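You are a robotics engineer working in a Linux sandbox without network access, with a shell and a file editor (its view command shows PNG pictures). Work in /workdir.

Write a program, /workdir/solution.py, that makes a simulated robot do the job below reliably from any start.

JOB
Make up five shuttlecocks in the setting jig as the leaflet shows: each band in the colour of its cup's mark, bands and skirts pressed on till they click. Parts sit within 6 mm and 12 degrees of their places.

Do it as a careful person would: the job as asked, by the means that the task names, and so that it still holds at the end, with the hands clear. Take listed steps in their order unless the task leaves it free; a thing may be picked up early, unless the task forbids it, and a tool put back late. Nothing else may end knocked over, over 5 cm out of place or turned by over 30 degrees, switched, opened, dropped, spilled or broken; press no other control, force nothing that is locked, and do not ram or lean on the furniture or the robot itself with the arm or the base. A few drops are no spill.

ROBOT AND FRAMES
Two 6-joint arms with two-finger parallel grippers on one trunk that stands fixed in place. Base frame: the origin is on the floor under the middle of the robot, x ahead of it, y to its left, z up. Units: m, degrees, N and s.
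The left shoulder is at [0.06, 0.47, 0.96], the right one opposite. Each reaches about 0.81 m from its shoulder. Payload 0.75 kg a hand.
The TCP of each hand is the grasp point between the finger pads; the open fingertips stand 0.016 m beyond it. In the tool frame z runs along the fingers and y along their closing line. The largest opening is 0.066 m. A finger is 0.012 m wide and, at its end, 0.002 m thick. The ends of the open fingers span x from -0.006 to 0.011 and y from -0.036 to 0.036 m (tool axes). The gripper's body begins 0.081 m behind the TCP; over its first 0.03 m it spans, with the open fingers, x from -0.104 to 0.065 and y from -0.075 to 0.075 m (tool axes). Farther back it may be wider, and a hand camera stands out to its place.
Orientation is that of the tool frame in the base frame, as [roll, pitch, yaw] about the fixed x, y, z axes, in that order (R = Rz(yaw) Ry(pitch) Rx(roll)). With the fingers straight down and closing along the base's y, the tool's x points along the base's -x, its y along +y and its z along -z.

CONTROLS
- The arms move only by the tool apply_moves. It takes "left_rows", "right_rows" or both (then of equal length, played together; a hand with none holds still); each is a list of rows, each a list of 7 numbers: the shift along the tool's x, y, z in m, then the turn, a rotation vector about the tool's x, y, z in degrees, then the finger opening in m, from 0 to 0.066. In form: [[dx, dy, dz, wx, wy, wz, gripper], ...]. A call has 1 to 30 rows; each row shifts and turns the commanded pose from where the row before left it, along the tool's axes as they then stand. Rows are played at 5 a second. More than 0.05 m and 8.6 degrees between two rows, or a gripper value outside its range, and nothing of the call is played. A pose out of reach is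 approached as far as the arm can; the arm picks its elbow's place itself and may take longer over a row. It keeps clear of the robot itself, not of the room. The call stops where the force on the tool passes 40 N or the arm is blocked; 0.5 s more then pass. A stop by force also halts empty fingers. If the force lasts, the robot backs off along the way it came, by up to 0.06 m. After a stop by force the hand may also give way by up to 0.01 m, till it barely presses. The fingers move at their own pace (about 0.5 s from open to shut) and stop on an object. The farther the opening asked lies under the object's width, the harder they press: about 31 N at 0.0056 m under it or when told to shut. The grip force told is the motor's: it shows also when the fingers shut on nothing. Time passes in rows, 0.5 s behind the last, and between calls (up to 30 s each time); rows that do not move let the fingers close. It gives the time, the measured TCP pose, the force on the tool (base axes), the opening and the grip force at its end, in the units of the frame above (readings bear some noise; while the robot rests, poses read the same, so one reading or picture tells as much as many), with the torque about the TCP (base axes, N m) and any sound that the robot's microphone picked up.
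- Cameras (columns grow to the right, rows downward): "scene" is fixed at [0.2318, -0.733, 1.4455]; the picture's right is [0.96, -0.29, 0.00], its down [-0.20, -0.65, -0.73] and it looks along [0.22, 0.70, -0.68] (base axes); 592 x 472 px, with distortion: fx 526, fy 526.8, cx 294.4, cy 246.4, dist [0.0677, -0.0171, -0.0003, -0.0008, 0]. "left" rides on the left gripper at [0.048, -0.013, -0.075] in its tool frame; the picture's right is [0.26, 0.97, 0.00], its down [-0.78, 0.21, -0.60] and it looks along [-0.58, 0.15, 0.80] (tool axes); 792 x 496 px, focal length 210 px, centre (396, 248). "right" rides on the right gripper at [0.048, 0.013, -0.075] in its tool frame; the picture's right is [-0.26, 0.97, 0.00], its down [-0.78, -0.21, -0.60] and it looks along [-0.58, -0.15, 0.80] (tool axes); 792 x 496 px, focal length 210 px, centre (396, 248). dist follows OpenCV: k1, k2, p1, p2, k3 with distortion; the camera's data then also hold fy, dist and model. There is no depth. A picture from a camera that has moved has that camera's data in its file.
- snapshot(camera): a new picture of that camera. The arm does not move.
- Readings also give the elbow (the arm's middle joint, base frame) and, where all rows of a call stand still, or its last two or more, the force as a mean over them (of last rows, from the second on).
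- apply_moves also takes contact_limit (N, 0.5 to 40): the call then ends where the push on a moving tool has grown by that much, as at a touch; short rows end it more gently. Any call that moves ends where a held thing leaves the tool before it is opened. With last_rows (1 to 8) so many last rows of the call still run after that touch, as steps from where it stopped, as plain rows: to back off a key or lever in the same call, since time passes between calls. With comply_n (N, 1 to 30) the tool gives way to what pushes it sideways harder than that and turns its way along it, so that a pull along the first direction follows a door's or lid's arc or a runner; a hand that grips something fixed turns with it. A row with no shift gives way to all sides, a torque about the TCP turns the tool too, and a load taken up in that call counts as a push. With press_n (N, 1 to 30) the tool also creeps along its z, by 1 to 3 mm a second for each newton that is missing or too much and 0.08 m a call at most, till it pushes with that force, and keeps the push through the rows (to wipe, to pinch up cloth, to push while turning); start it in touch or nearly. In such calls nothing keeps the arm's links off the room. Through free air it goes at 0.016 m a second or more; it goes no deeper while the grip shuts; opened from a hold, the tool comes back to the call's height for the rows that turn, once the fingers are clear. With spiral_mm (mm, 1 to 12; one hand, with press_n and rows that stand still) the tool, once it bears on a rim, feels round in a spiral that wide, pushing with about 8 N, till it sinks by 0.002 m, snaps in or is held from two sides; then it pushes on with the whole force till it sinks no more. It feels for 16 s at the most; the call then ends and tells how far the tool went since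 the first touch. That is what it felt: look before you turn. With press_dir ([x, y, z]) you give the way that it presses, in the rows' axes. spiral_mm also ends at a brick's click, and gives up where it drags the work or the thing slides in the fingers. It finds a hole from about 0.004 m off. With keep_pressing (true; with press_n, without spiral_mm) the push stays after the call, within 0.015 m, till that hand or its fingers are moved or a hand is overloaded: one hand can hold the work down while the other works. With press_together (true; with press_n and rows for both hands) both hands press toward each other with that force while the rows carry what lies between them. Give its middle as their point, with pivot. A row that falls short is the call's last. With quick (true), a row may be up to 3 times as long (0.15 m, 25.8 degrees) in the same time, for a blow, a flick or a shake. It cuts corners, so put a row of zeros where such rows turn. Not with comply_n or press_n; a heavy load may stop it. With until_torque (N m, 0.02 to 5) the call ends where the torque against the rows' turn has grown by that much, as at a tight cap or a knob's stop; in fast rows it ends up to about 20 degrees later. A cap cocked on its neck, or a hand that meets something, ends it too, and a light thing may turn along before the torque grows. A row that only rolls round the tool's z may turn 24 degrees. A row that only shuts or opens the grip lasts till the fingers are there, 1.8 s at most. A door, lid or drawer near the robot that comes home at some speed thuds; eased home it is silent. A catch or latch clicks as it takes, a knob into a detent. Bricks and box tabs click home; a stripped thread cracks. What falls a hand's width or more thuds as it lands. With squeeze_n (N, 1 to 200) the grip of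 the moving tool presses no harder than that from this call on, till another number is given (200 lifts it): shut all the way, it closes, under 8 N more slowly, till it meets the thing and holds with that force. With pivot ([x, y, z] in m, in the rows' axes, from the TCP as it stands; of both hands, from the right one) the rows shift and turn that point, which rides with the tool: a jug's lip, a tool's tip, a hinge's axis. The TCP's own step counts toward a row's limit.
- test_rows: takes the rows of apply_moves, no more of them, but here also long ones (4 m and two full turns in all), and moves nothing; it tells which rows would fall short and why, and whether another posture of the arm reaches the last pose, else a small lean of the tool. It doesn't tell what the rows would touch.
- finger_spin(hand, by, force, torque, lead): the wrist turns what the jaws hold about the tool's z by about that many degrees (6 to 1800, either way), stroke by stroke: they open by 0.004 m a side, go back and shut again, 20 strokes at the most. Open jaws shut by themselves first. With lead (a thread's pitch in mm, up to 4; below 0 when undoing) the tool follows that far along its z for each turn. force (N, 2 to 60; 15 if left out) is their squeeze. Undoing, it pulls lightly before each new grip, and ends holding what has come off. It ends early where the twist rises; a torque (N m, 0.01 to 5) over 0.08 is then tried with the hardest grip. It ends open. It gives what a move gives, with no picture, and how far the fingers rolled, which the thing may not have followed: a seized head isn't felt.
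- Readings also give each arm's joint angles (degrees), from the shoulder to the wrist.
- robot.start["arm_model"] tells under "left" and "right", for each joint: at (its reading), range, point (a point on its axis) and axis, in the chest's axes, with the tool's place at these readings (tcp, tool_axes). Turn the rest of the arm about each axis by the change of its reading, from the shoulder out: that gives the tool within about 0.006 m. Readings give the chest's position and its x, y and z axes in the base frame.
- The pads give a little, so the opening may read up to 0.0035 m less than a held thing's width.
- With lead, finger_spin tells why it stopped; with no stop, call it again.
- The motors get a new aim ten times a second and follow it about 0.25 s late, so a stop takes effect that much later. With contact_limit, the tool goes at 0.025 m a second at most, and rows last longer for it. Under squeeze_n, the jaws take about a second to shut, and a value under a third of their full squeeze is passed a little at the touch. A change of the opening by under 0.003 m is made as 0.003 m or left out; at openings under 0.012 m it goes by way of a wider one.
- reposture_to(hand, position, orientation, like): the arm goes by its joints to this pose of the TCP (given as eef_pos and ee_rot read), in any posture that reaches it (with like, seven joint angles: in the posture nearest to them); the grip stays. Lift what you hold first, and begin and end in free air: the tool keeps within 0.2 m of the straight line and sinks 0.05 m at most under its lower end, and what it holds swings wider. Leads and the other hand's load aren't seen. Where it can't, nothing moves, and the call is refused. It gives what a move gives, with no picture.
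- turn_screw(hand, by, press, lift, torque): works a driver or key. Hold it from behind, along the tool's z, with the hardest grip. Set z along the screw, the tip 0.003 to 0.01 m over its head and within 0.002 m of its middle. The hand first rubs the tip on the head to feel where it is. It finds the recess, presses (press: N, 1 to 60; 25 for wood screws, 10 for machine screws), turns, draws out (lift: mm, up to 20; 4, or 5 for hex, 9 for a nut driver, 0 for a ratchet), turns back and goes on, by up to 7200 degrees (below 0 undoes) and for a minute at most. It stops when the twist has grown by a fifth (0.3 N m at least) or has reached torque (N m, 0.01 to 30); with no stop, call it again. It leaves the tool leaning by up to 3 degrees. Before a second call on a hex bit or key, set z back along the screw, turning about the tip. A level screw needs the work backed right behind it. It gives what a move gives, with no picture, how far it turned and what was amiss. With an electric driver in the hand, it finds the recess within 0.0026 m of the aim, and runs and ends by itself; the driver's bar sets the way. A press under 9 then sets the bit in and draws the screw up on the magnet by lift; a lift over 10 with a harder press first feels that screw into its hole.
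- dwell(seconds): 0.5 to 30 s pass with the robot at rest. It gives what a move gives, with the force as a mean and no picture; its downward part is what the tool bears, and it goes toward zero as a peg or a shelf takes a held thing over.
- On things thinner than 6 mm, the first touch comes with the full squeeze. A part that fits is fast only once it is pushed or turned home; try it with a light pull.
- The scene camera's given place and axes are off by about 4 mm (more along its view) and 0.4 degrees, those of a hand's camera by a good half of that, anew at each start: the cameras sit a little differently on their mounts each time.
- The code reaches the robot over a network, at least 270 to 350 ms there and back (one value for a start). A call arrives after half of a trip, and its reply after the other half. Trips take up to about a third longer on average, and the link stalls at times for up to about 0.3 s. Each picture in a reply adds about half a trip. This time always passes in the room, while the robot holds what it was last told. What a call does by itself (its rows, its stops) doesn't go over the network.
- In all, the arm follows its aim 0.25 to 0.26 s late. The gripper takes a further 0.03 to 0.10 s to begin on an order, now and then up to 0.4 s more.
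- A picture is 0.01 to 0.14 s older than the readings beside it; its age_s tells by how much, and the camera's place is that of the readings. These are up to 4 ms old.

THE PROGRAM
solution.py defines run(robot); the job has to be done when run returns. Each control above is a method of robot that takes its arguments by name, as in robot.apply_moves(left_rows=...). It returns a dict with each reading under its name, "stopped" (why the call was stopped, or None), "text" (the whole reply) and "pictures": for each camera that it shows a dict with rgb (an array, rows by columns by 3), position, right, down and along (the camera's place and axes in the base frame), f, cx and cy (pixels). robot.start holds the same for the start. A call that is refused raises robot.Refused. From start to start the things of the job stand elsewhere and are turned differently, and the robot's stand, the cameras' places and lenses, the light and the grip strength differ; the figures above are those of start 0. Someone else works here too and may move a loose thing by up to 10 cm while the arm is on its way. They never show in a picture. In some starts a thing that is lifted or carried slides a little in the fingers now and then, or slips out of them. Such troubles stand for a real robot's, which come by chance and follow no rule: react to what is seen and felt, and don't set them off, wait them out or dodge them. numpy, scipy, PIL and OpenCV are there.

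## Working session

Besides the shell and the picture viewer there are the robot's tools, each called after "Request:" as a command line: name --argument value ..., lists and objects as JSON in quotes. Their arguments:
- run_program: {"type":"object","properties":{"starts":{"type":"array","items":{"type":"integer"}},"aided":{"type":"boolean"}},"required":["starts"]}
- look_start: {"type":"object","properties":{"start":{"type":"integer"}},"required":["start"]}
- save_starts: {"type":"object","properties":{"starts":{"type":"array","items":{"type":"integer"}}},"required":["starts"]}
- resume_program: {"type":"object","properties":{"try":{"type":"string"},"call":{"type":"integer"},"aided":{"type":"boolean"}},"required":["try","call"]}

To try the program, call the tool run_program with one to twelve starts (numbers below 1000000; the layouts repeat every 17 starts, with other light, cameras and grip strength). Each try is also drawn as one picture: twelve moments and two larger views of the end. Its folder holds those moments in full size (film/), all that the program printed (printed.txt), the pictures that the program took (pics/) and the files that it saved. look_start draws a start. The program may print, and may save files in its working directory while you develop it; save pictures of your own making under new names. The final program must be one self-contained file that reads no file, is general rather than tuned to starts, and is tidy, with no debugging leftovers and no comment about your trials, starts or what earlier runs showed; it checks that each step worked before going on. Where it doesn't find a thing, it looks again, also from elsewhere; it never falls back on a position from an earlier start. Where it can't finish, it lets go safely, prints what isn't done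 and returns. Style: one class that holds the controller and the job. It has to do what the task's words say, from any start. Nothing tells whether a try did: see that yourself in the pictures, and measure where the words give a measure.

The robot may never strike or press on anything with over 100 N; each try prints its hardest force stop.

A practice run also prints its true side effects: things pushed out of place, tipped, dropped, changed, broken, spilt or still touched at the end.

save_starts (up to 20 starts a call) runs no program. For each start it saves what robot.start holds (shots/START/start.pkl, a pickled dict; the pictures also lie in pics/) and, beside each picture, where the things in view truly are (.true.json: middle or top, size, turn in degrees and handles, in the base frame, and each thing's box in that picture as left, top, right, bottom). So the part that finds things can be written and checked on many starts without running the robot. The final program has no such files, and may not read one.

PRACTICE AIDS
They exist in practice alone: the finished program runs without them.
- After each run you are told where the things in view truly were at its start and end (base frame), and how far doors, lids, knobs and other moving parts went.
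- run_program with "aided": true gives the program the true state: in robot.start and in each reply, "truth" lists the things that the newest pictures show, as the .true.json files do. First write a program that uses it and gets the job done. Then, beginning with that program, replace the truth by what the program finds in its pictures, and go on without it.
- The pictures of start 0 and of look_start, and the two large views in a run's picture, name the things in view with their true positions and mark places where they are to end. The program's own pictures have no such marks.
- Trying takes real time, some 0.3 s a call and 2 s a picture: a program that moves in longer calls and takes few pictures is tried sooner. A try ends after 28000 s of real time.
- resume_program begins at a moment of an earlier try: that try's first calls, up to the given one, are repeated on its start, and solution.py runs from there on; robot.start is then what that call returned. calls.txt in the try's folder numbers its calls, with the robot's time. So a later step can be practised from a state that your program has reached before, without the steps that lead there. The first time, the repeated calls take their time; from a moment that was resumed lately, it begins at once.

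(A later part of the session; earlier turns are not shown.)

```bash
cd /workdir && cat src/d_plan.py src/e_core.py
```

```text
# ---------------------------------------------------------------- heights, grasps and postures

CELL = 2
GROUND = lattice(np.arange(-160, 700, CELL), np.arange(-720, 720, CELL), 0).reshape(-1, 1440 // CELL, 3)
# The arms work within these joint angles, well away from their stops and from a straight elbow or wrist.
LOWEST, HIGHEST = np.array([(-130, -20, 27, -100, 22, -160), (130, 79.5, 138, 100, 118, 160)]) * DEG
# No command goes past these.
STOPS = np.array([(-170, -40, 20, -170, 21.5, -170), (170, 81, 150, 170, 122, 170)]) * DEG
# The travel that the shoulder has to have left for pressing.
RESERVE = 3 * DEG
SPINS = pose(axes=about_z(np.arange(0, 360, 12) * DEG))
# Prices weigh one way of doing a thing against another: one more putting down, and coming within a margin of a thing.
RELAY_PRICE = 4.
MARGINS = ((2, np.inf), (6, 3), (12, 1))


def under(points):
    """The cells of a height map that lie under points."""
    return tuple(np.clip((points[..., axis] - GROUND[0, 0, axis]) / CELL + .5, 0, GROUND.shape[axis] - 1).astype(int)
                 for axis in (0, 1))


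def heaped(heights, clouds):
    heights = heights.copy()
    for points in clouds:
        np.maximum.at(heights, under(points), points[:, 2])
    return heights


def widened(image, by):
    return cv2.dilate(image, cv2.getStructuringElement(cv2.MORPH_ELLIPSE, (2 * (by // CELL) + 1,) * 2))


def with_margins(heights):
    return [widened(heights, margin) for margin, _ in MARGINS]


def gap(heights, points):
    return (points[..., 2] - heights[under(points)]).min(-1)


def station_heights():
    heights = np.zeros(GROUND.shape[:2], np.float32)
    for middle, half, top, *_ in PLATES:
        heights[(abs(GROUND[..., :2] - middle) <= half).all(-1)] = top
    return heaped(heights, [CUP + (*cup, 0) for cup in CUPS]
                  + [kind.holder + (*seat, 0) for kind in KINDS.values() for seat in kind.seats])


def in_jig(kind, cup):
    return pose((*CUPS[cup], KINDS[kind].fitted))


def seats_for(kind):
    return [pose((*seat, KINDS[kind].seated)) for seat in KINDS[kind].seats]


def body(part):
    return apply(part.pose, KINDS[part.kind].shape)


def middle(part):
    return apply(part.pose, KINDS[part.kind].bulk * UP)


def resting(heights, kind, spots, axes):
    """The poses of a part that is turned this way and let down with its middle over each spot."""
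    places = pose(np.c_[spots, np.zeros(len(spots))], axes) @ pose(-KINDS[kind].bulk * UP)
    return lifted(places, -gap(heights, apply(places, KINDS[kind].shape[::7])))


def sits(part, place):
    """Whether a part is at a place, by a good margin."""
    half = KINDS[part.kind].height / 2 * UP
    return length(apply(part.pose, half) - apply(place, half)) < 4.2 and tilt_of(inverse(place) @ part.pose) < 10 * DEG


def settled(heights, seats, kind, place):
    """Rounds a measured pose off to a seat or to standing upright, where it is close to that."""
    centre = place @ pose(KINDS[kind].bulk * UP)
    if tilt_of(place) > (12 if kind == 'band' else 6) * DEG:
        return place
    seats = [seat for seat in seats if apart(seat, centre) < 2.5]
    upright = seats[0] if seats else resting(heights, kind, centre[None, :2, 3], np.eye(3))[0]
    return upright if abs(upright[2, 3] - place[2, 3]) < 4 else place


def wobble(height, axes, shifts, turns):
    """The doubt about a part that may be shifted and turned along these axes about a point of its own axis."""
    effect = np.kron(np.eye(2), axes)
    effect[:3] += np.cross(height * UP, effect[3:], axisb=0, axisc=0)
    return effect @ spread(shifts, np.multiply(turns, DEG)) @ effect.T


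def contact(degrees, height, depth, width, opening, shift=0., aside=0., steepest=35):
    """A way for the fingers to meet a part across its axis, with the tool leaning from that axis by so many degrees.

    They meet it at a height of its axis, at a depth along the tool, and come in from aside; held is its pose in the tool.
    """
    tilt, aside = degrees * DEG, aside if degrees < 0 else -aside
    held = pose((FINGERTIPS[0] + shift * np.sin(tilt), 0, depth)) @ inverse(pose(height * UP, about_y(np.pi - tilt)))
    hand = np.r_[hand_shape(opening), hand_shape(min(width + 9, OPEN))[:2 * len(FINGER)] + aside * held[:3, 0]]
    return SimpleNamespace(held=held, height=height, width=width, opening=opening, aside=aside, hand=hand,
                           price=min((degrees / 30) ** 2, 1.1 + abs(degrees) / 100), fits=abs(degrees) < steepest)


def grasp(kind, degrees):
    """Where a part is held: near its top, or at its foot if the tool comes from that end."""
    if kind == 'cork':
        return contact(degrees, 20.5, 13, 24, 38, shift=3) if abs(degrees) < 35 else contact(degrees, 14, 10, 25, 44)
    if kind == 'band':
        return contact(degrees, 3.4 + 2.2 * abs(np.sin(degrees * DEG)), 13, 26.5, 38, shift=4)
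    if abs(degrees) > 110:
        return contact(degrees, 10, 10, 29, 50) if kind == 'skirt' else contact(degrees, 11, 10, 35, 52)
    if kind == 'skirt':
        return contact(degrees, 64, 7, 61, OPEN, aside=17 * (abs(degrees) < 50), steepest=60)
    return contact(degrees, 62, 11, 16, 40, steepest=50)


TILTS = [0] + [side * degrees for degrees in (8, 15, 21, 27, 33, 40, 48, 56, 70, 85, 100, 120, 135, 150) for side in (1, -1)]
GRASPS = {kind: [grasp(kind, degrees) for degrees in TILTS if kind != 'band' or abs(degrees) < 90] for kind in KINDS}
# A lying cone can also be taken by its neck, which stands clear of the table.
GRASPS['cone'] += [contact(degrees, 33, 12, 7, 20) for degrees in TILTS if 50 < abs(degrees) < 125]
# The fingertips press a band on its upper edge, and a skirt from within its rim.
PRESSES = {'band': [contact(degrees, 5.7, 16, 14, 23) for degrees in TILTS if abs(degrees) < 50],
           'skirt': [contact(degrees, 67, -4, 15, 40) for degrees in TILTS if abs(degrees) < 50]}


def strain(joints):
    """How awkward postures are, such as with the wrist low over the robot's base; infinite where an arm isn't to go."""
    room = np.minimum(joints - LOWEST, HIGHEST - joints).min(-1)
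    _, _, elbow, roll, _, spin = np.moveaxis(joints / DEG, -1, 0)
    price = (28 / elbow) ** 4 + (roll / 50) ** 2 + (spin / 90) ** 2 + .4 * np.exp(-abs(room) / (4 * DEG))
    wrist = forward(joints) @ (0, 0, -HAND, 1)
    return np.where(room > 0, price + 8 * ((wrist[..., 0] < 175) & (wrist[..., 2] < 5)), np.inf)


FULL_JIG = [apply(in_jig(kind, cup), KINDS[kind].shape) for kind, cup in STEPS]


# ---------------------------------------------------------------- the controller and the job

# What lies between an arm's readings and its true pose: joint offsets, sag, slack, a nudge of its base, one of its tool.
OFFSETS, SAG, SLACK, BASE, TOOL = (slice(first, first + 6) for first in range(0, 30, 6))
ARM_DOUBT = spread(np.array([1.5, 1, 1, 3.5, 2.5, 2, 0, .4, .5, .3, .4, 0, .05, .08, .08, .2, .25, .1]) * DEG,
                   [12, 12, 6, .4 * DEG, .4 * DEG, DEG, 1, 1, 1, .2 * DEG, .2 * DEG, 0])
# How far a joint's command has to lead it, by: nothing, the weight on it, the way it moves, that way times the weight.
LEAD = np.array([(0, 0, .15, 0), (0, -.82, .33, .36), (0, -.75, .48, 0),
                 (0, -.3, .13, 0), (0, -.1, .22, 0), (0, 0, .17, 0)]) * DEG
LEAD_SIGMA = np.array([(.03, 0, .05, 0), (.2, .2, .15, .15), (.2, .25, .15, .15),
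                       (.08, .2, .06, 0), (.08, .15, .08, .05), (.05, 0, .08, 0)]) * DEG
STILL = np.array([.03, .03, .04, .1, .07, .3]) * DEG
STIFFNESS = np.array([40, 265, 220, 120, 120, 50]) * 1000.
# How much of its outline has to be found for a part to count as seen: anywhere, where it was put, or where it was.
SURE, LIKELY, FAINT = .4, .3, .2
# Where a part is tried, one after the other, until it goes in.
NUDGES = [(0, 0), (0, 0), (1, 0), (-1, 0), (0, 1), (0, -1)]
# The spots that a survey looks at, and the hand's height for each.
SURVEY = [(20, 380, 200), (170, 370, 200), (150, 170, 240), (0, 185, 130), (0, 75, 130),
          (0, -105, 120), (0, -230, 120), (170, -70, 240), (230, -330, 240), (20, -380, 200)]


def lead_terms(joints, way):
    weight = weight_on(joints)
    return np.stack([np.ones_like(weight), weight, way, way * abs(weight)], -1)


class ShuttleJob:
    def __init__(self, robot):
        self.robot = robot
        self.arms = [SimpleNamespace(name=name, side=side, errors=np.zeros(30), doubt=ARM_DOUBT, camera=HAND_CAMERA[name], table=None,
                                     joints=None, opening=OPEN, load=None, view=None, parked=False, adrift=False, lead=LEAD.copy(),
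                                     lead_doubt=np.array([spread(row) for row in LEAD_SIGMA])) for side, name in enumerate(SHOULDER)]
        self.station = pose((0, 0, TABLE_HEIGHT))
        self.ground = station_heights()
        self.leaflet = None
        self.marks = []
        self.parts = []
        self.failures = []
        self.clicked = False
        self.note(robot.start)
        for arm in self.arms:
            arm.command = forward(arm.joints)

    # ------------------------------------------------------------ where the hands truly are

    def note(self, reply):
        """Takes over the readings of a reply."""
        self.clicked |= bool(re.search(r'heard:.*(snap|click)', reply['text']))
        for arm in self.arms:
            axes = Rotation.from_euler('xyz', reply[arm.name + '_ee_rot'], degrees=True).as_matrix()
            joints = backward(pose(np.array(reply[arm.name + '_eef_pos']) * 1000 - SHOULDER[arm.name], axes))
            if arm.joints is not None:
                kept = np.ones(30)
                kept[SLACK] = np.exp(-length(joints - arm.joints) / (60 * DEG))
                arm.errors, arm.doubt = arm.errors * kept, arm.doubt * np.outer(kept, kept) + ARM_DOUBT * (1 - kept ** 2)
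            arm.joints, arm.width = joints, reply[arm.name + '_width'] * 1000
        return reply

    def base(self, arm, errors):
        return inverse(self.station) @ pose(SHOULDER[arm.name]) @ nudge(errors[BASE])

    def tool(self, arm, joints=None, errors=None):
        """The tool's true pose in the station, by default for the present readings."""
        joints, errors = arm.joints if joints is None else joints, arm.errors if errors is None else errors
        links = joints + errors[OFFSETS] + errors[SLACK] + errors[SAG] * weight_on(joints)
        return self.base(arm, errors) @ forward(links) @ nudge(errors[TOOL])

    def joints_for(self, arm, tool):
        """The readings at which the tool truly has a pose."""
        errors = arm.errors
        links = backward(inverse(self.base(arm, errors)) @ tool @ inverse(nudge(errors[TOOL])))
        joints = links - errors[OFFSETS] - errors[SLACK]
        return joints - errors[SAG] * weight_on(joints)

    def snapshot(self, arm):
        """A view from a hand's camera, with the fingers marked as covering it."""
        view = develop(self.robot.snapshot(camera=arm.name)['pictures'][arm.name], arm.table)
        arm.table, view.pose = view.table, self.tool(arm) @ arm.camera
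        return covered(view, [apply(self.tool(arm), hull) for hull in hand_hulls(arm.width)])

    def scene(self):
        picture = self.robot.snapshot(camera='scene')['pictures']['scene']
        view = develop(picture)
        axes = np.transpose([picture[axis] for axis in ('right', 'down', 'along')])
        view.pose = inverse(self.station) @ pose(np.array(picture['position']) * 1000, axes)
        return view

    def look(self, arm):
        """Takes a picture and learns from the station's edges in it where the hand truly is."""
        view, tool = self.snapshot(arm), self.tool(arm)
        effect = np.array([between(np.eye(4), inverse(self.tool(arm, errors=arm.errors + 1e-4 * change)) @ tool)
                           for change in np.eye(30)]).T / 1e-4
        doubt = effect @ arm.doubt @ effect.T + spread([.15] * 3, [.07 * DEG] * 3)
        if arm.load:
            arm.load.pose = tool @ arm.held
        bare = covered(view, [body(part)[::5] for part in self.parts])
        match = fit([(bare, inverse(arm.camera))], doubt, station_outline(tool))
        view.placed = match.hits >= 40 and match.quality > .2
        if view.placed:
            gain = arm.doubt @ effect.T @ inverse(doubt)
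            arm.doubt = arm.doubt - gain @ (doubt - match.doubt) @ gain.T
            arm.errors = arm.errors + gain @ match.step
            view.pose = self.tool(arm) @ arm.camera
        arm.view = view
        return view

    def calibrate_camera(self, arm):
        """Finds how the camera sits on the hand from the open fingers in its picture."""
        view = develop(self.robot.snapshot(camera=arm.name)['pictures'][arm.name])
        frame = inverse(HAND_CAMERA[arm.name])
        match = fit([(view, frame)], spread([2.5] * 3, [.2 * DEG] * 3), finger_outline(arm.width))
        if match.quality > .5:
            arm.camera = inverse(frame @ nudge(match.step))
        return match.quality > .5

    # ------------------------------------------------------------ moving

    def reposture(self, arm, command):
        """Goes to a commanded pose through free air; afterwards the arm's command is known for certain."""
        position = (command[:3, 3] + SHOULDER[arm.name]) / 1000
        angles = Rotation.from_matrix(command[:3, :3]).as_euler('xyz', degrees=True)
        with suppress(self.robot.Refused):
            self.note(self.robot.reposture_to(hand=arm.name, position=position.tolist(), orientation=angles.tolist()))
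            arm.command, arm.adrift = command, False

    def play(self, arm, commands, **options):
        """Sends commanded poses as rows; tells whether all of them were played."""
        rows = []
        for command in commands:
            step = between(np.eye(4), inverse(arm.command) @ command)
            for pieces in range(int(max(length(step[:3]) / 48, length(step[3:]) / (8.4 * DEG))) + 1, 0, -1):
                step = between(np.eye(4), inverse(arm.command) @ command) / pieces
                shift, degrees = step[:3].round(1), (step[3:] / DEG).round(2)
                rows.append([*(shift / 1000).tolist(), *degrees.tolist(), arm.opening / 1000])
                arm.command = arm.command @ nudge(np.r_[shift, degrees * DEG])
        for first in range(0, len(rows), 30):
            reply = self.note(self.robot.apply_moves(**{arm.name + '_rows': rows[first:first + 30]}, **options))
            if reply['stopped'] or 'approached as far' in reply['text']:
                arm.command, arm.adrift = forward(arm.joints), True
                return False
        return True

    def aim_for(self, arm, joints, way):
        """The commanded joints that bring the true ones to a place as they move this way."""
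        return np.clip(joints + (lead_terms(joints, way) * arm.lead).sum(-1), *STOPS)

    def learn_lead(self, arm, way, moved):
        """Refines the friction and droop of the joints that have just moved through free air."""
        terms, lead = lead_terms(arm.joints, way), backward(arm.command) - arm.joints
        for joint in np.flatnonzero(moved):
            doubt = arm.lead_doubt[joint] + spread(LEAD_SIGMA[joint] * .06)
            scatter = terms[joint] @ doubt @ terms[joint] + (.12 * DEG) ** 2
            surprise = np.clip(lead[joint] - terms[joint] @ arm.lead[joint], -2 * scatter ** .5, 2 * scatter ** .5)
            gain = doubt @ terms[joint] / scatter
            arm.lead[joint] += gain * surprise
            arm.lead_doubt[joint] = doubt - np.outer(gain, gain) * scatter

    def ramp(self, arm, aim, stride):
        """Commands that lead evenly from the present one to these commanded joints."""
        count = int(length(between(arm.command, forward(aim))[:3]) / stride) + 1
        return list(forward(np.linspace(backward(arm.command), aim, count + 1)[1:]))

    def line(self, arm, start, goal):
        """The joints along a straight line between two true poses."""
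        steps = np.linspace(0, 1, 12)[:, None] * between(start, goal)
        tools = pose(start[:3, 3] + steps[:, :3], Rotation.from_rotvec(steps[:, 3:]).as_matrix() @ start[:3, :3])
        return np.clip(self.joints_for(arm, tools), *STOPS)

    def follow(self, arm, legs, pace):
        """Moves through free air along lines of joints, slowly near their ends and by pace mm a row between."""
        path, ways, arm.trim = [], [], np.zeros(3)
        for leg in legs:
            strides = np.maximum(length(np.diff(forward(leg)[:, :3, 3], axis=0)), 220 * abs(np.diff(leg, axis=0)).max(1))
            walked, stops = np.r_[0, np.cumsum(strides + 1e-6)], [0]
            first, last = 1 if leg is legs[0] else 6, .5 if leg is legs[-1] else 5
            while stops[-1] < walked[-1]:
                stops.append(stops[-1] + min(pace, first + stops[-1], last + (walked[-1] - stops[-1]) / 2))
            path += list(np.transpose([np.interp(stops[1:], walked, joint) for joint in leg.T]))
            change = leg[-1] - leg[0]
            ways += [np.sign(change) * (abs(change) > STILL)] * (len(stops) - 1)
        commands = list(forward(self.aim_for(arm, np.array(path), np.array(ways))))
        wind_up = self.ramp(arm, self.aim_for(arm, arm.joints, ways[0] * (0, .7, .6, 0, .3, 0)), 2.5)
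        done = self.play(arm, wind_up + commands + commands[-1:])
        if done and not arm.adrift:
            self.learn_lead(arm, ways[-1], abs(change) > .5 * DEG)
        return done

    def move(self, arm, goal, pace=4.):
        return self.follow(arm, [self.line(arm, self.tool(arm), goal)], pace)

    def travel(self, arm, goal):
        """Rises as far as it takes to clear all things, swings across by the joints and comes straight down."""
        start, heights, shape = self.tool(arm), widened(self.heights(arm.load), 14), hand_shape(max(arm.width, arm.opening))
        if arm.load:
            shape = np.r_[shape, apply(arm.held, KINDS[arm.load.kind].shape[::3])]
        for level in range(0, 450, 8):
            high = [lifted(end, max(level - end[2, 3], 0)) for end in (start, goal)]
            across = np.linspace(*np.clip(self.joints_for(arm, np.array(high)), *STOPS), 40)
            if gap(heights, apply(self.tool(arm, across), shape)).min() > 12:
                break
        rise = [self.line(arm, start, high[0])] if level > start[2, 3] else []
        fall = [self.line(arm, high[1], goal)] if level > goal[2, 3] else []
        return self.follow(arm, rise + [across] + fall, 30)

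    def push_step(self, arm, goal, push=0.):
        """A small step toward a true pose, with so many newtons downward on top of it."""
        start, joints = self.tool(arm), self.joints_for(arm, pose(arm.trim) @ goal)
        way = np.sign(joints - arm.joints) * (abs(joints - arm.joints) > 2 * STILL)
        lever = (forward(joints + 1e-4 * np.eye(6)) - forward(joints))[:, 2, 3] / 1e-4
        commands = self.ramp(arm, self.aim_for(arm, joints - push * lever / STIFFNESS, way), 1.5)
        done = self.play(arm, commands + 2 * commands[-1:])
        if apart(start, self.tool(arm)) < .3:
            arm.trim = np.clip(arm.trim + between(self.tool(arm), goal)[:3] * (.6, .6, 0), -1.2, 1.2)
        return done

    def descend(self, arm, goal, gate, within):
        """Comes down to gate mm above a pose in small steps, each of which also works off the sideways error."""
        for _ in range(7):
            tool = self.tool(arm)
            above = tool[2, 3] - goal[2, 3]
            if above < gate + 1.2 and apart(tool, goal) < within:
                break
            if not self.push_step(arm, lifted(goal, np.clip(above - .3, gate - .7, max(gate, above - 2.5)))):
                return False
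        return True

    def grip(self, arm, opening):
        arm.opening = min(opening, OPEN)
        return self.play(arm, [arm.command] * 2)

    def lookout(self, arm, bearing, reach, height, tilt):
        """A pose from the shoulder, facing inward by a bearing, in which the hand's camera overlooks the table."""
        heading = about_z(-np.sign(SHOULDER[arm.name][1]) * bearing)
        return pose(heading @ (reach, 0, TABLE_HEIGHT + height - SHOULDER[arm.name][2]), heading @ about_y(np.pi - tilt))

    def park(self, arm):
        """Takes an arm out of the other one's way, high and clear of the work."""
        command = self.lookout(arm, 12 * DEG, 330, 230, 10 * DEG)
        if not (self.travel(arm, self.tool(arm, backward(command))) or self.travel(arm, self.tool(arm, backward(command)))):
            raise RuntimeError(f'the {arm.name} arm is blocked')
        self.reposture(arm, command)
        arm.parked = True

    def use(self, arm):
        """Leaves the table to one arm."""
        for other in self.arms:
            if other is not arm and not other.parked:
                self.park(other)
        arm.parked = False
```

```bash
cd /workdir && cat src/f_find.py src/g_route.py
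```

```text
    # ------------------------------------------------------------ finding the station and the parts

    def find_station(self):
        """Slides a plan of the station over what all three cameras see of the table."""
        self.station = pose((0, 0, TABLE_HEIGHT))
        cell, layers = 4, np.array([layer(name) for name in ('table', 'tray', 'pale')])
        ground = np.moveaxis(np.mgrid[-100:1000:cell, -700:800:cell, 5:6], 0, -1)[:, :, 0]
        seen = 0
        for view, blur in [(self.scene(), 1)] + [(self.snapshot(arm), 4) for arm in self.arms]:
            seen = seen + cv2.GaussianBlur(share(view, pixels_of(view, ground)[:, :, None], layers).astype(np.float32), (0, 0), blur)
        corner, best = np.array([-200, -360]), -np.inf
        for yaw in np.arange(-20, 21) * DEG:
            plan = np.zeros((150, 220, 3), np.float32)
            for margin in (16, 0):
                for centre, half, _, _, colour, _ in PLATES:
                    outline = centre + np.array([(1, 1), (1, -1), (-1, -1), (-1, 1)]) * np.add(half, margin)
                    value = (1, -1, -1) if margin else (-1, 1, 0) if colour == 'tray' else (-1, 0, 1)
                    fill_hull(plan, ((outline @ about_z(yaw)[:2, :2].T - corner) / cell)[:, ::-1], value)
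            _, score, _, (column, row) = cv2.minMaxLoc(cv2.matchTemplate(seen, plan, cv2.TM_CCORR))
            if score > best:
                best, found = score, pose((*(ground[row, column, :2] - corner), TABLE_HEIGHT), about_z(yaw))
        self.station = found

    def find_bearings(self):
        """Finds the cameras on the hands, the station on the table, and the hands over the station."""
        for bearing, reach, height in ((48, 350, 210), (38, 380, 260), (58, 360, 290)):
            for arm in self.arms:
                self.reposture(arm, self.lookout(arm, bearing * DEG, reach, height, 25 * DEG))
                arm.errors, arm.doubt = 0 * arm.errors, ARM_DOUBT
            if all([self.calibrate_camera(arm) for arm in self.arms]):
                self.find_station()
                views = [self.look(arm) for arm in self.arms]
                if all(view.placed for view in views):
                    return views
        raise RuntimeError('the jig and its trays were not found')

    def overview(self):
        """The scene camera's view with both arms out of the way, in a list that is empty if it shows too little."""
        for arm in self.arms:
            if not arm.parked:
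                self.park(arm)
        view = self.scene()
        match = fit([(view, np.eye(4))], spread(4, 4, 7, [.5 * DEG] * 3), station_outline(view.pose))
        view.pose = view.pose @ inverse(nudge(match.step))
        light, table, tray = view.layers[[layer('thread'), layer('table'), layer('tray')]] / 255
        arms = cv2.morphologyEx(np.uint8((light < .35) & (table + tray < .3)), cv2.MORPH_OPEN, np.ones((27, 27), np.uint8))
        view.clear = view.clear & ~arms
        return [view] if match.hits >= 40 and match.quality > .2 else []

    def look_at(self, spot, height):
        """A view of a spot on the table from the nearer hand, which stands that high."""
        arm = min(self.arms, key=lambda arm: length(self.base(arm, arm.errors)[:2, 3] - spot))
        x, y, _ = apply(self.station, (*spot, 0)) - SHOULDER[arm.name]
        tilt = np.clip((np.hypot(x, y) - 380) / 14, 0, 25) * DEG
        reach = np.clip(np.hypot(x, y) + 65 - (height + 60) * np.tan(tilt + 18 * DEG), 300, 570)
        command = self.lookout(arm, -np.sign(SHOULDER[arm.name][1]) * np.arctan2(y, x), reach, height, tilt)
        self.use(arm)
        arm.opening = OPEN
        goal = self.tool(arm, backward(command))
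        self.travel(arm, lifted(goal, max(0, 25 - gap(widened(self.heights(), 20), apply(goal, hand_shape(OPEN))))))
        return self.look(arm)

    def find_surroundings(self, views):
        """Adds the leaflet to the height map, and whatever covers the table to both sides of the station."""
        guesses = lattice(np.arange(170, 480, 10), np.arange(-260, 300, 14), np.arange(-36, 37, 4) * DEG)
        places = pose(guesses * (1, 1, 0), about_z(guesses[:, 2]))
        rim = walk(np.array([(74, -210, 128), LEAFLET[0], LEAFLET[1], (74, 210, 128)]), 30)
        inner, outer = rim * (1, .95, 1) + (5, 0, 9), rim * (1, 1.05, 1) - (10, 0, 0) * (rim[:, 2:] == 0)
        score = sum(((1 - share(view, pixels_of(view, apply(places, inner)), layer('table')))
                     * share(view, pixels_of(view, apply(places, inner)), layer('pale'))
                     * share(view, pixels_of(view, apply(places, outer)), layer('table'))).sum(1) for view in views)
        self.leaflet = places[score.argmax()]
        x, y, _ = np.moveaxis(apply(inverse(self.leaflet), GROUND), -1, 0)
        tent = np.clip(1.74 * (x + 8), 0, 262) * (abs(y) < 222) * (x < 220)
        bare = np.max([share(view, pixels_of(view, GROUND), layer('table')) for view in views], 0) > .3
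        beside = (widened(np.uint8(bare), 8) == 0) & (abs(GROUND[..., 1]) > 480) & (GROUND[..., 0] > -60)
        self.ground = np.maximum(station_heights(), np.maximum(tent, beside * np.where(GROUND[..., 0] > 320, 262, 80))).astype(np.float32)

    def read_marks(self, views):
        spots = np.array([lattice((x - 33, x - 25, x + 25, x + 33), y + np.arange(-18, 19, 3), 7) for x, y in CUPS])
        votes = [sum(share(view, pixels_of(view, spots), layer(colour)).sum(1) for view in views) for colour in COLOURS]
        self.marks = [COLOURS[index] for index in np.argmax(votes, 0)]

    def facing(self, views, spot):
        """The sharpest views of a spot, with the parts that stand before it covered."""
        around = spot + lattice((-12, 12), (-12, 12), 0)
        views = [view for view in views if visible(view, pixels_of(view, around)).any()]
        views = sorted(views, key=lambda view: length(view.pose[:3, 3] - spot) / view.focal[0])[:4]
        parts = [part for part in self.parts if length(middle(part)[:2] - spot[:2]) > 8]
        return [covered(view, [body(part)[::5] for part in parts
                               if length(middle(part) - view.pose[:3, 3]) < length(spot - view.pose[:3, 3])]) for view in views]

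    def refine(self, views, part, shift, degrees):
        """Corrects a loose part's pose, which is about this far off, by laying its outline onto the views."""
        doubt = wobble(KINDS[part.kind].bulk, part.pose[:3, :3].T, (shift, shift, shift / 3), [degrees] * 3)
        sunk = part.kind == 'cone' and any(sits(part, in_jig('cone', cup)) for cup in range(len(CUPS)))
        outline = part_outline(part.kind, part.colour, 45 if sunk else -9)
        match = fit([(view, inverse(view.pose) @ part.pose) for view in views], doubt, outline)
        if match.quality > SURE:
            part.pose = settled(self.ground, self.seats(part.kind), part.kind, part.pose @ nudge(match.step))
        return match

    def recheck(self, views, part):
        """Corrects the pose of a part that is believed to be known."""
        return self.refine(self.facing(views, middle(part)), part, 2, 3)

    def examine(self, views, kind, colour, spot):
        """How well a part that stands or lies near a spot suits the views, and that part."""
        model, heights, guesses = KINDS[kind], self.heights(), []
        views = self.facing(views, np.r_[spot, heights[under(spot)] + model.height / 2])
        seats = [seat for seat in self.seats(kind) if length(seat[:2, 3] - spot) < 10]
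        spots = spot + lattice(*[np.arange(-3, 4) * model.size / 8] * 2)
        for degrees in (0, *model.lying):
            for heading in range(0, 360, 30 if degrees % 180 else 360):
                places = resting(heights, kind, spots, about_z(heading * DEG) @ about_y(degrees * DEG))
                scores, _ = likeness(views, part_outline(kind, colour), places, 7)
                guesses.append((scores.max() + .05 * (degrees == 0), places[scores.argmax()]))
        places = seats + [place for _, place in sorted(guesses, key=lambda guess: -guess[0])[:2]]
        parts = [SimpleNamespace(kind=kind, colour=colour, pose=place, cup=None) for place in places]
        matches = [self.refine(views, part, *((2, 3) if number < len(seats) else (model.size / 12, 10)))
                   for number, part in enumerate(parts)]
        best = np.argmax([match.quality * match.hits * (1.3 if number < len(seats) else 1) for number, match in enumerate(matches)])
        return matches[best].quality, parts[best]

    def sites(self, views, kind, colour):
        """The spots at which a part's colour shows from all sides without a known thing being there."""
        points, votes, seen = GROUND + np.multiply.outer(self.ground + min(KINDS[kind].bulk, 25), UP), 0, .5
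        for view in views:
            view = covered(view, [body(part)[::5] for part in self.parts if part.kind != 'cork' or kind != 'band'])
            pixels, weight = pixels_of(view, points), view.focal[0] / length(points - view.pose[:3, 3])
            votes = votes + weight * share(view, pixels, layer(colour or KINDS[kind].colour))
            seen = seen + weight * visible(view, pixels)
        votes = np.float32(votes / seen * (self.ground < 30) * (GROUND[..., 0] > -85))
        for (centre, half, top, _, plate, _), mark in zip(PLATES + MARKS, [None] * len(PLATES) + list(np.repeat(self.marks, 2))):
            if plate == 'pale' and kind in ('cork', 'skirt') or plate == 'mark' and mark == colour:
                votes[(abs(GROUND[..., :2] - centre) <= np.add(half, 2)).all(-1) & (self.ground < 7)] = 0
        votes = cv2.GaussianBlur(votes, (0, 0), max(KINDS[kind].size / 4, 9) / CELL)
        peaks = (votes == widened(votes, 12)) & (votes > .3 * votes.max())
        return list(GROUND[peaks][np.argsort(-votes[peaks])[:12], :2])

    def missing(self):
        """The kind and colour of each part that the job needs and that isn't known to be anywhere."""
        needed = Counter(self.wanted(kind, cup) for kind, cup in STEPS)
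        return needed - Counter((part.kind, part.colour) for part in self.parts)

    def wanted(self, kind, cup):
        return kind, self.marks[cup] if kind == 'band' else None

    def take_stock(self, views):
        """Finds all loose parts anew: on seats and where they last were, where their colour shows, and on the pale jig."""
        former = self.loose()
        self.parts = self.others(*former)
        for stage in ('known', 'colour', 'colour', 'jig'):
            for kind, colour in reversed(self.missing()):
                if stage == 'known':
                    spots = [seat[:2, 3] for seat in self.seats(kind)]
                    spots += [middle(part)[:2] for part in former if (part.kind, part.colour) == (kind, colour)]
                elif stage == 'colour':
                    spots = self.sites(views, kind, colour)
                else:
                    spots = lattice(*(np.arange(centre - half, centre + half + 1, min(.8 * KINDS[kind].size, 39))
                                      for centre, half in zip(*PLATES[0][:2])))
                found = [self.examine(views, kind, colour, spot) for spot in np.unique(np.round(spots), axis=0)]
                for quality, part in sorted(found, key=lambda found: -found[0]):
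                    free = all(length(middle(part) - middle(other)) > .6 * KINDS[kind].size
                               for other in self.parts if other.kind == kind)
                    if quality > SURE and free and self.missing()[kind, colour]:
                        self.parts.append(part)

    def inspect(self, views):
        """Whether the last part of each cup is still in place; a cork or cone that isn't counts as loose again."""
        tops = [part for part in self.parts if part.cup is not None and part.kind != 'band'
                and not any(other.cup == part.cup and other.pose[2, 3] > part.pose[2, 3] for other in self.parts)]
        for part in tops:
            seen = copy(part)
            match = self.recheck(views, seen)
            if part.kind == 'skirt' and match.shown > 200 and match.quality < FAINT / 2:
                raise RuntimeError(f'the shuttlecock of cup {part.cup + 1} has left it')
            if part.kind != 'skirt' and match.shown > 20 and (match.quality < FAINT or not sits(seen, part.pose)):
                part.pose, part.cup = seen.pose, None
        return all(part.cup is not None for part in tops)

    def survey(self, views):
        """Looks over the whole table, and once more from nearer by where a missing part's colour shows."""
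        first, views = self.leaflet is None, views + self.overview()
        if first:
            self.find_surroundings(views)
        views += [self.look_at(spot, height) for *spot, height in SURVEY]
        if first:
            self.find_surroundings(views)
            self.read_marks(views)
        self.inspect(views)
        self.take_stock(views)
        if self.missing():
            spots = [spot for wanted in self.missing() for spot in self.sites(views, *wanted)[:3]] + CUPS[::2]
            views += [self.look_at(spot, 150) for spot in sorted(spots, key=lambda spot: spot[1])]
            self.take_stock(views)

    # ------------------------------------------------------------ choosing the part, the arm and the grasp

    def loose(self, kind=None):
        return [part for part in self.parts if part.cup is None and kind in (None, part.kind)]

    def others(self, *parts):
        return [other for other in self.parts if not any(other is part for part in parts)]

    def heights(self, *without):
        """The height map of the station and all parts but the given ones."""
        return heaped(self.ground, map(body, self.others(*without)))

    def seats(self, kind):
        """The places made for a kind of part: on its tray, and in the cups that are ready for it."""
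        return seats_for(kind) + [in_jig(kind, cup) for cup in range(len(CUPS)) if self.next_for(cup) == kind]

    def prices(self, grasps, place, maps, reserve=0.):
        """What it costs each arm to hold a part at a pose with each grasp, and the tool's best pose for that."""
        tools = place @ SPINS @ inverse([grasp.held for grasp in grasps])[:, None]
        price = np.array([strain(self.joints_for(arm, tools) + (0, reserve, 0, 0, 0, 0))
                          + .1 * strain(self.joints_for(arm, lifted(tools, 70)) + (0, 0, 12 * DEG, 0, 0, 0))
                          for arm in self.arms])
        slant = abs(tools[..., 2, 1])
        price += np.where((slant < .75) & (tools[..., 2, 2] < -.3), (slant / .2) ** 2, np.inf)
        for failure in self.failures:
            price += 3 * (abs((tools - failure) * (1, 1, 1, .01)).max((-2, -1)) < .2)
        for number, grasp in enumerate(grasps):
            possible = np.isfinite(price[:, number]).any(0)
            points = apply(tools[number, possible], grasp.hand)
            below, wary = under(points), np.clip((6 - grasp.hand[:, 2]) / 30, 0, 1)
            for (margin, penalty), heights in zip(MARGINS, maps):
                tight = (points[..., 2] - margin * wary - heights[below]).min(1) < -1.5
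                price[:, number, possible] += np.where(tight, penalty, 0)
            price[:, number] += grasp.price
        return price.min(2), tools[np.arange(len(grasps)), price.argmin(2)]

    def free_places(self, kind, lying):
        """Where a part may be put down for a while: upright, and on request also on its side."""
        spots = np.r_[lattice(57, np.arange(-400, 260, 25)), lattice((140, 220), (-240, -310, -380))]
        spots = spots[widened(self.heights(), 28)[under(spots)] == 0]
        places = {'cork': seats_for(kind), 'skirt': self.seats(kind)}.get(kind, list(pose(np.c_[spots, 0 * spots[:, 0]])))
        for heading in np.arange(0, 360, 45) * DEG if lying and kind != 'band' else []:
            axes = about_z(heading) @ about_y(KINDS[kind].lying[0] * DEG)
            places += [place for place in resting(0 * self.ground, kind, spots[::3], axes)
                       if gap(self.ground, apply(place, KINDS[kind].shape)) > -1]
        others = [body(part) for part in self.others(*(arm.load for arm in self.arms))
                  if part.cup is None or self.next_for(part.cup) != kind]
        others = widened(heaped(0 * self.ground - 9, others), 6)
        return [place for place in places if gap(others, apply(place, KINDS[kind].shape)) > 0]

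    def route(self, parts, cup=None):
        """The first leg of the cheapest way to bring one of the parts into a cup or, with no cup, out of the way.

        The way may lead over free places, at which the part changes hands or is taken with another grasp.
        """
        kind, grasps, legs = parts[0].kind, GRASPS[parts[0].kind], []
        below = [part for part in self.parts if cup is not None and part.cup == cup]
        maps = with_margins(heaped(self.heights(*parts[:len(parts) == 1]), FULL_JIG if cup is None else []))
        for effort, enough in enumerate((RELAY_PRICE, 5 * RELAY_PRICE, np.inf)):
            places = self.free_places(kind, lying=effort > 1) if effort else []
            relays = [self.prices(grasps, place, maps) for place in places]
            for part in parts:
                pick = self.prices(grasps, part.pose, with_margins(self.heights(part)))
                puts = [self.prices(grasps, in_jig(kind, cup or 0), with_margins(self.heights(part, *below)),
                                    RESERVE * (kind == 'band'))] + relays
                price = np.array([put[0] for put in puts])
                price[0] += [0 if grasp.fits and cup is not None else np.inf for grasp in grasps]
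                ahead = np.array([0] + [600 / apart(place, in_jig(kind, 2)) if cup is None and apart(place, part.pose) > 80
                                        and abs(place[0, 3] - CUPS[0][0]) > 5 else np.inf for place in places])
                for _ in range(4):
                    holding = (price + ahead[:, None, None]).min(0)
                    ahead = np.minimum(ahead, (price + holding).min((1, 2)) + RELAY_PRICE)
                total = pick[0] + price + ahead[:, None, None] - part.pose[1, 3] / 400
                stop, side, hold = np.unravel_index(total.argmin(), total.shape)
                legs.append(SimpleNamespace(part=part, arm=self.arms[side], grasp=grasps[hold], price=total.min(),
                                            tool=pick[1][side, hold], cup=None if stop else cup,
                                            place=puts[stop][1][side, hold] @ grasps[hold].held))
            best = min(legs, key=lambda leg: leg.price)
            if best.price < enough:
                return best
        return None

    def open_route(self, parts, cup):
        """The first leg of a route or, if there is none, of moving aside a loose part that bars it."""
        leg = self.route(parts, cup)
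        spots = np.array([middle(part)[:2] for part in parts] + ([] if cup is None else [CUPS[cup]]))
        for other in sorted(self.loose(), key=lambda other: length(spots - middle(other)[:2]).min())[:len(parts) + 3]:
            aside = not leg and self.route([other])
            if aside:
                other.pose, before = aside.place, other.pose
                leg = self.route(parts, cup) and aside
                other.pose = before
        return leg

    def next_for(self, cup):
        """The kind of part that a cup needs next, if any."""
        return [*KINDS, None][sum(part.cup == cup for part in self.parts)]

    def next_leg(self, parts, cup):
        """What to move next to get one of the parts into a cup: first of all whatever is or will be in the way."""
        kind, full = parts[0].kind, with_margins(heaped(self.ground, FULL_JIG))
        room = apply(in_jig(kind, cup), KINDS[kind].shape)
        strays = [part for part in self.loose() if not any(sits(part, seat) for seat in seats_for(part.kind))]
        for part in strays:
            intrudes = gap(widened(heaped(0 * self.ground, [body(part)]), 4), room) < 0
            shut_in = (kind == 'skirt' and not any(sits(part, seat) for seat in self.seats(part.kind))
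                       and self.prices(GRASPS[part.kind], part.pose, full)[0].min() > 5)
            leg = (intrudes or shut_in) and self.open_route([part], cup if any(part is one for one in parts) else None)
            if leg:
                return leg
        return self.open_route(parts, cup)
```

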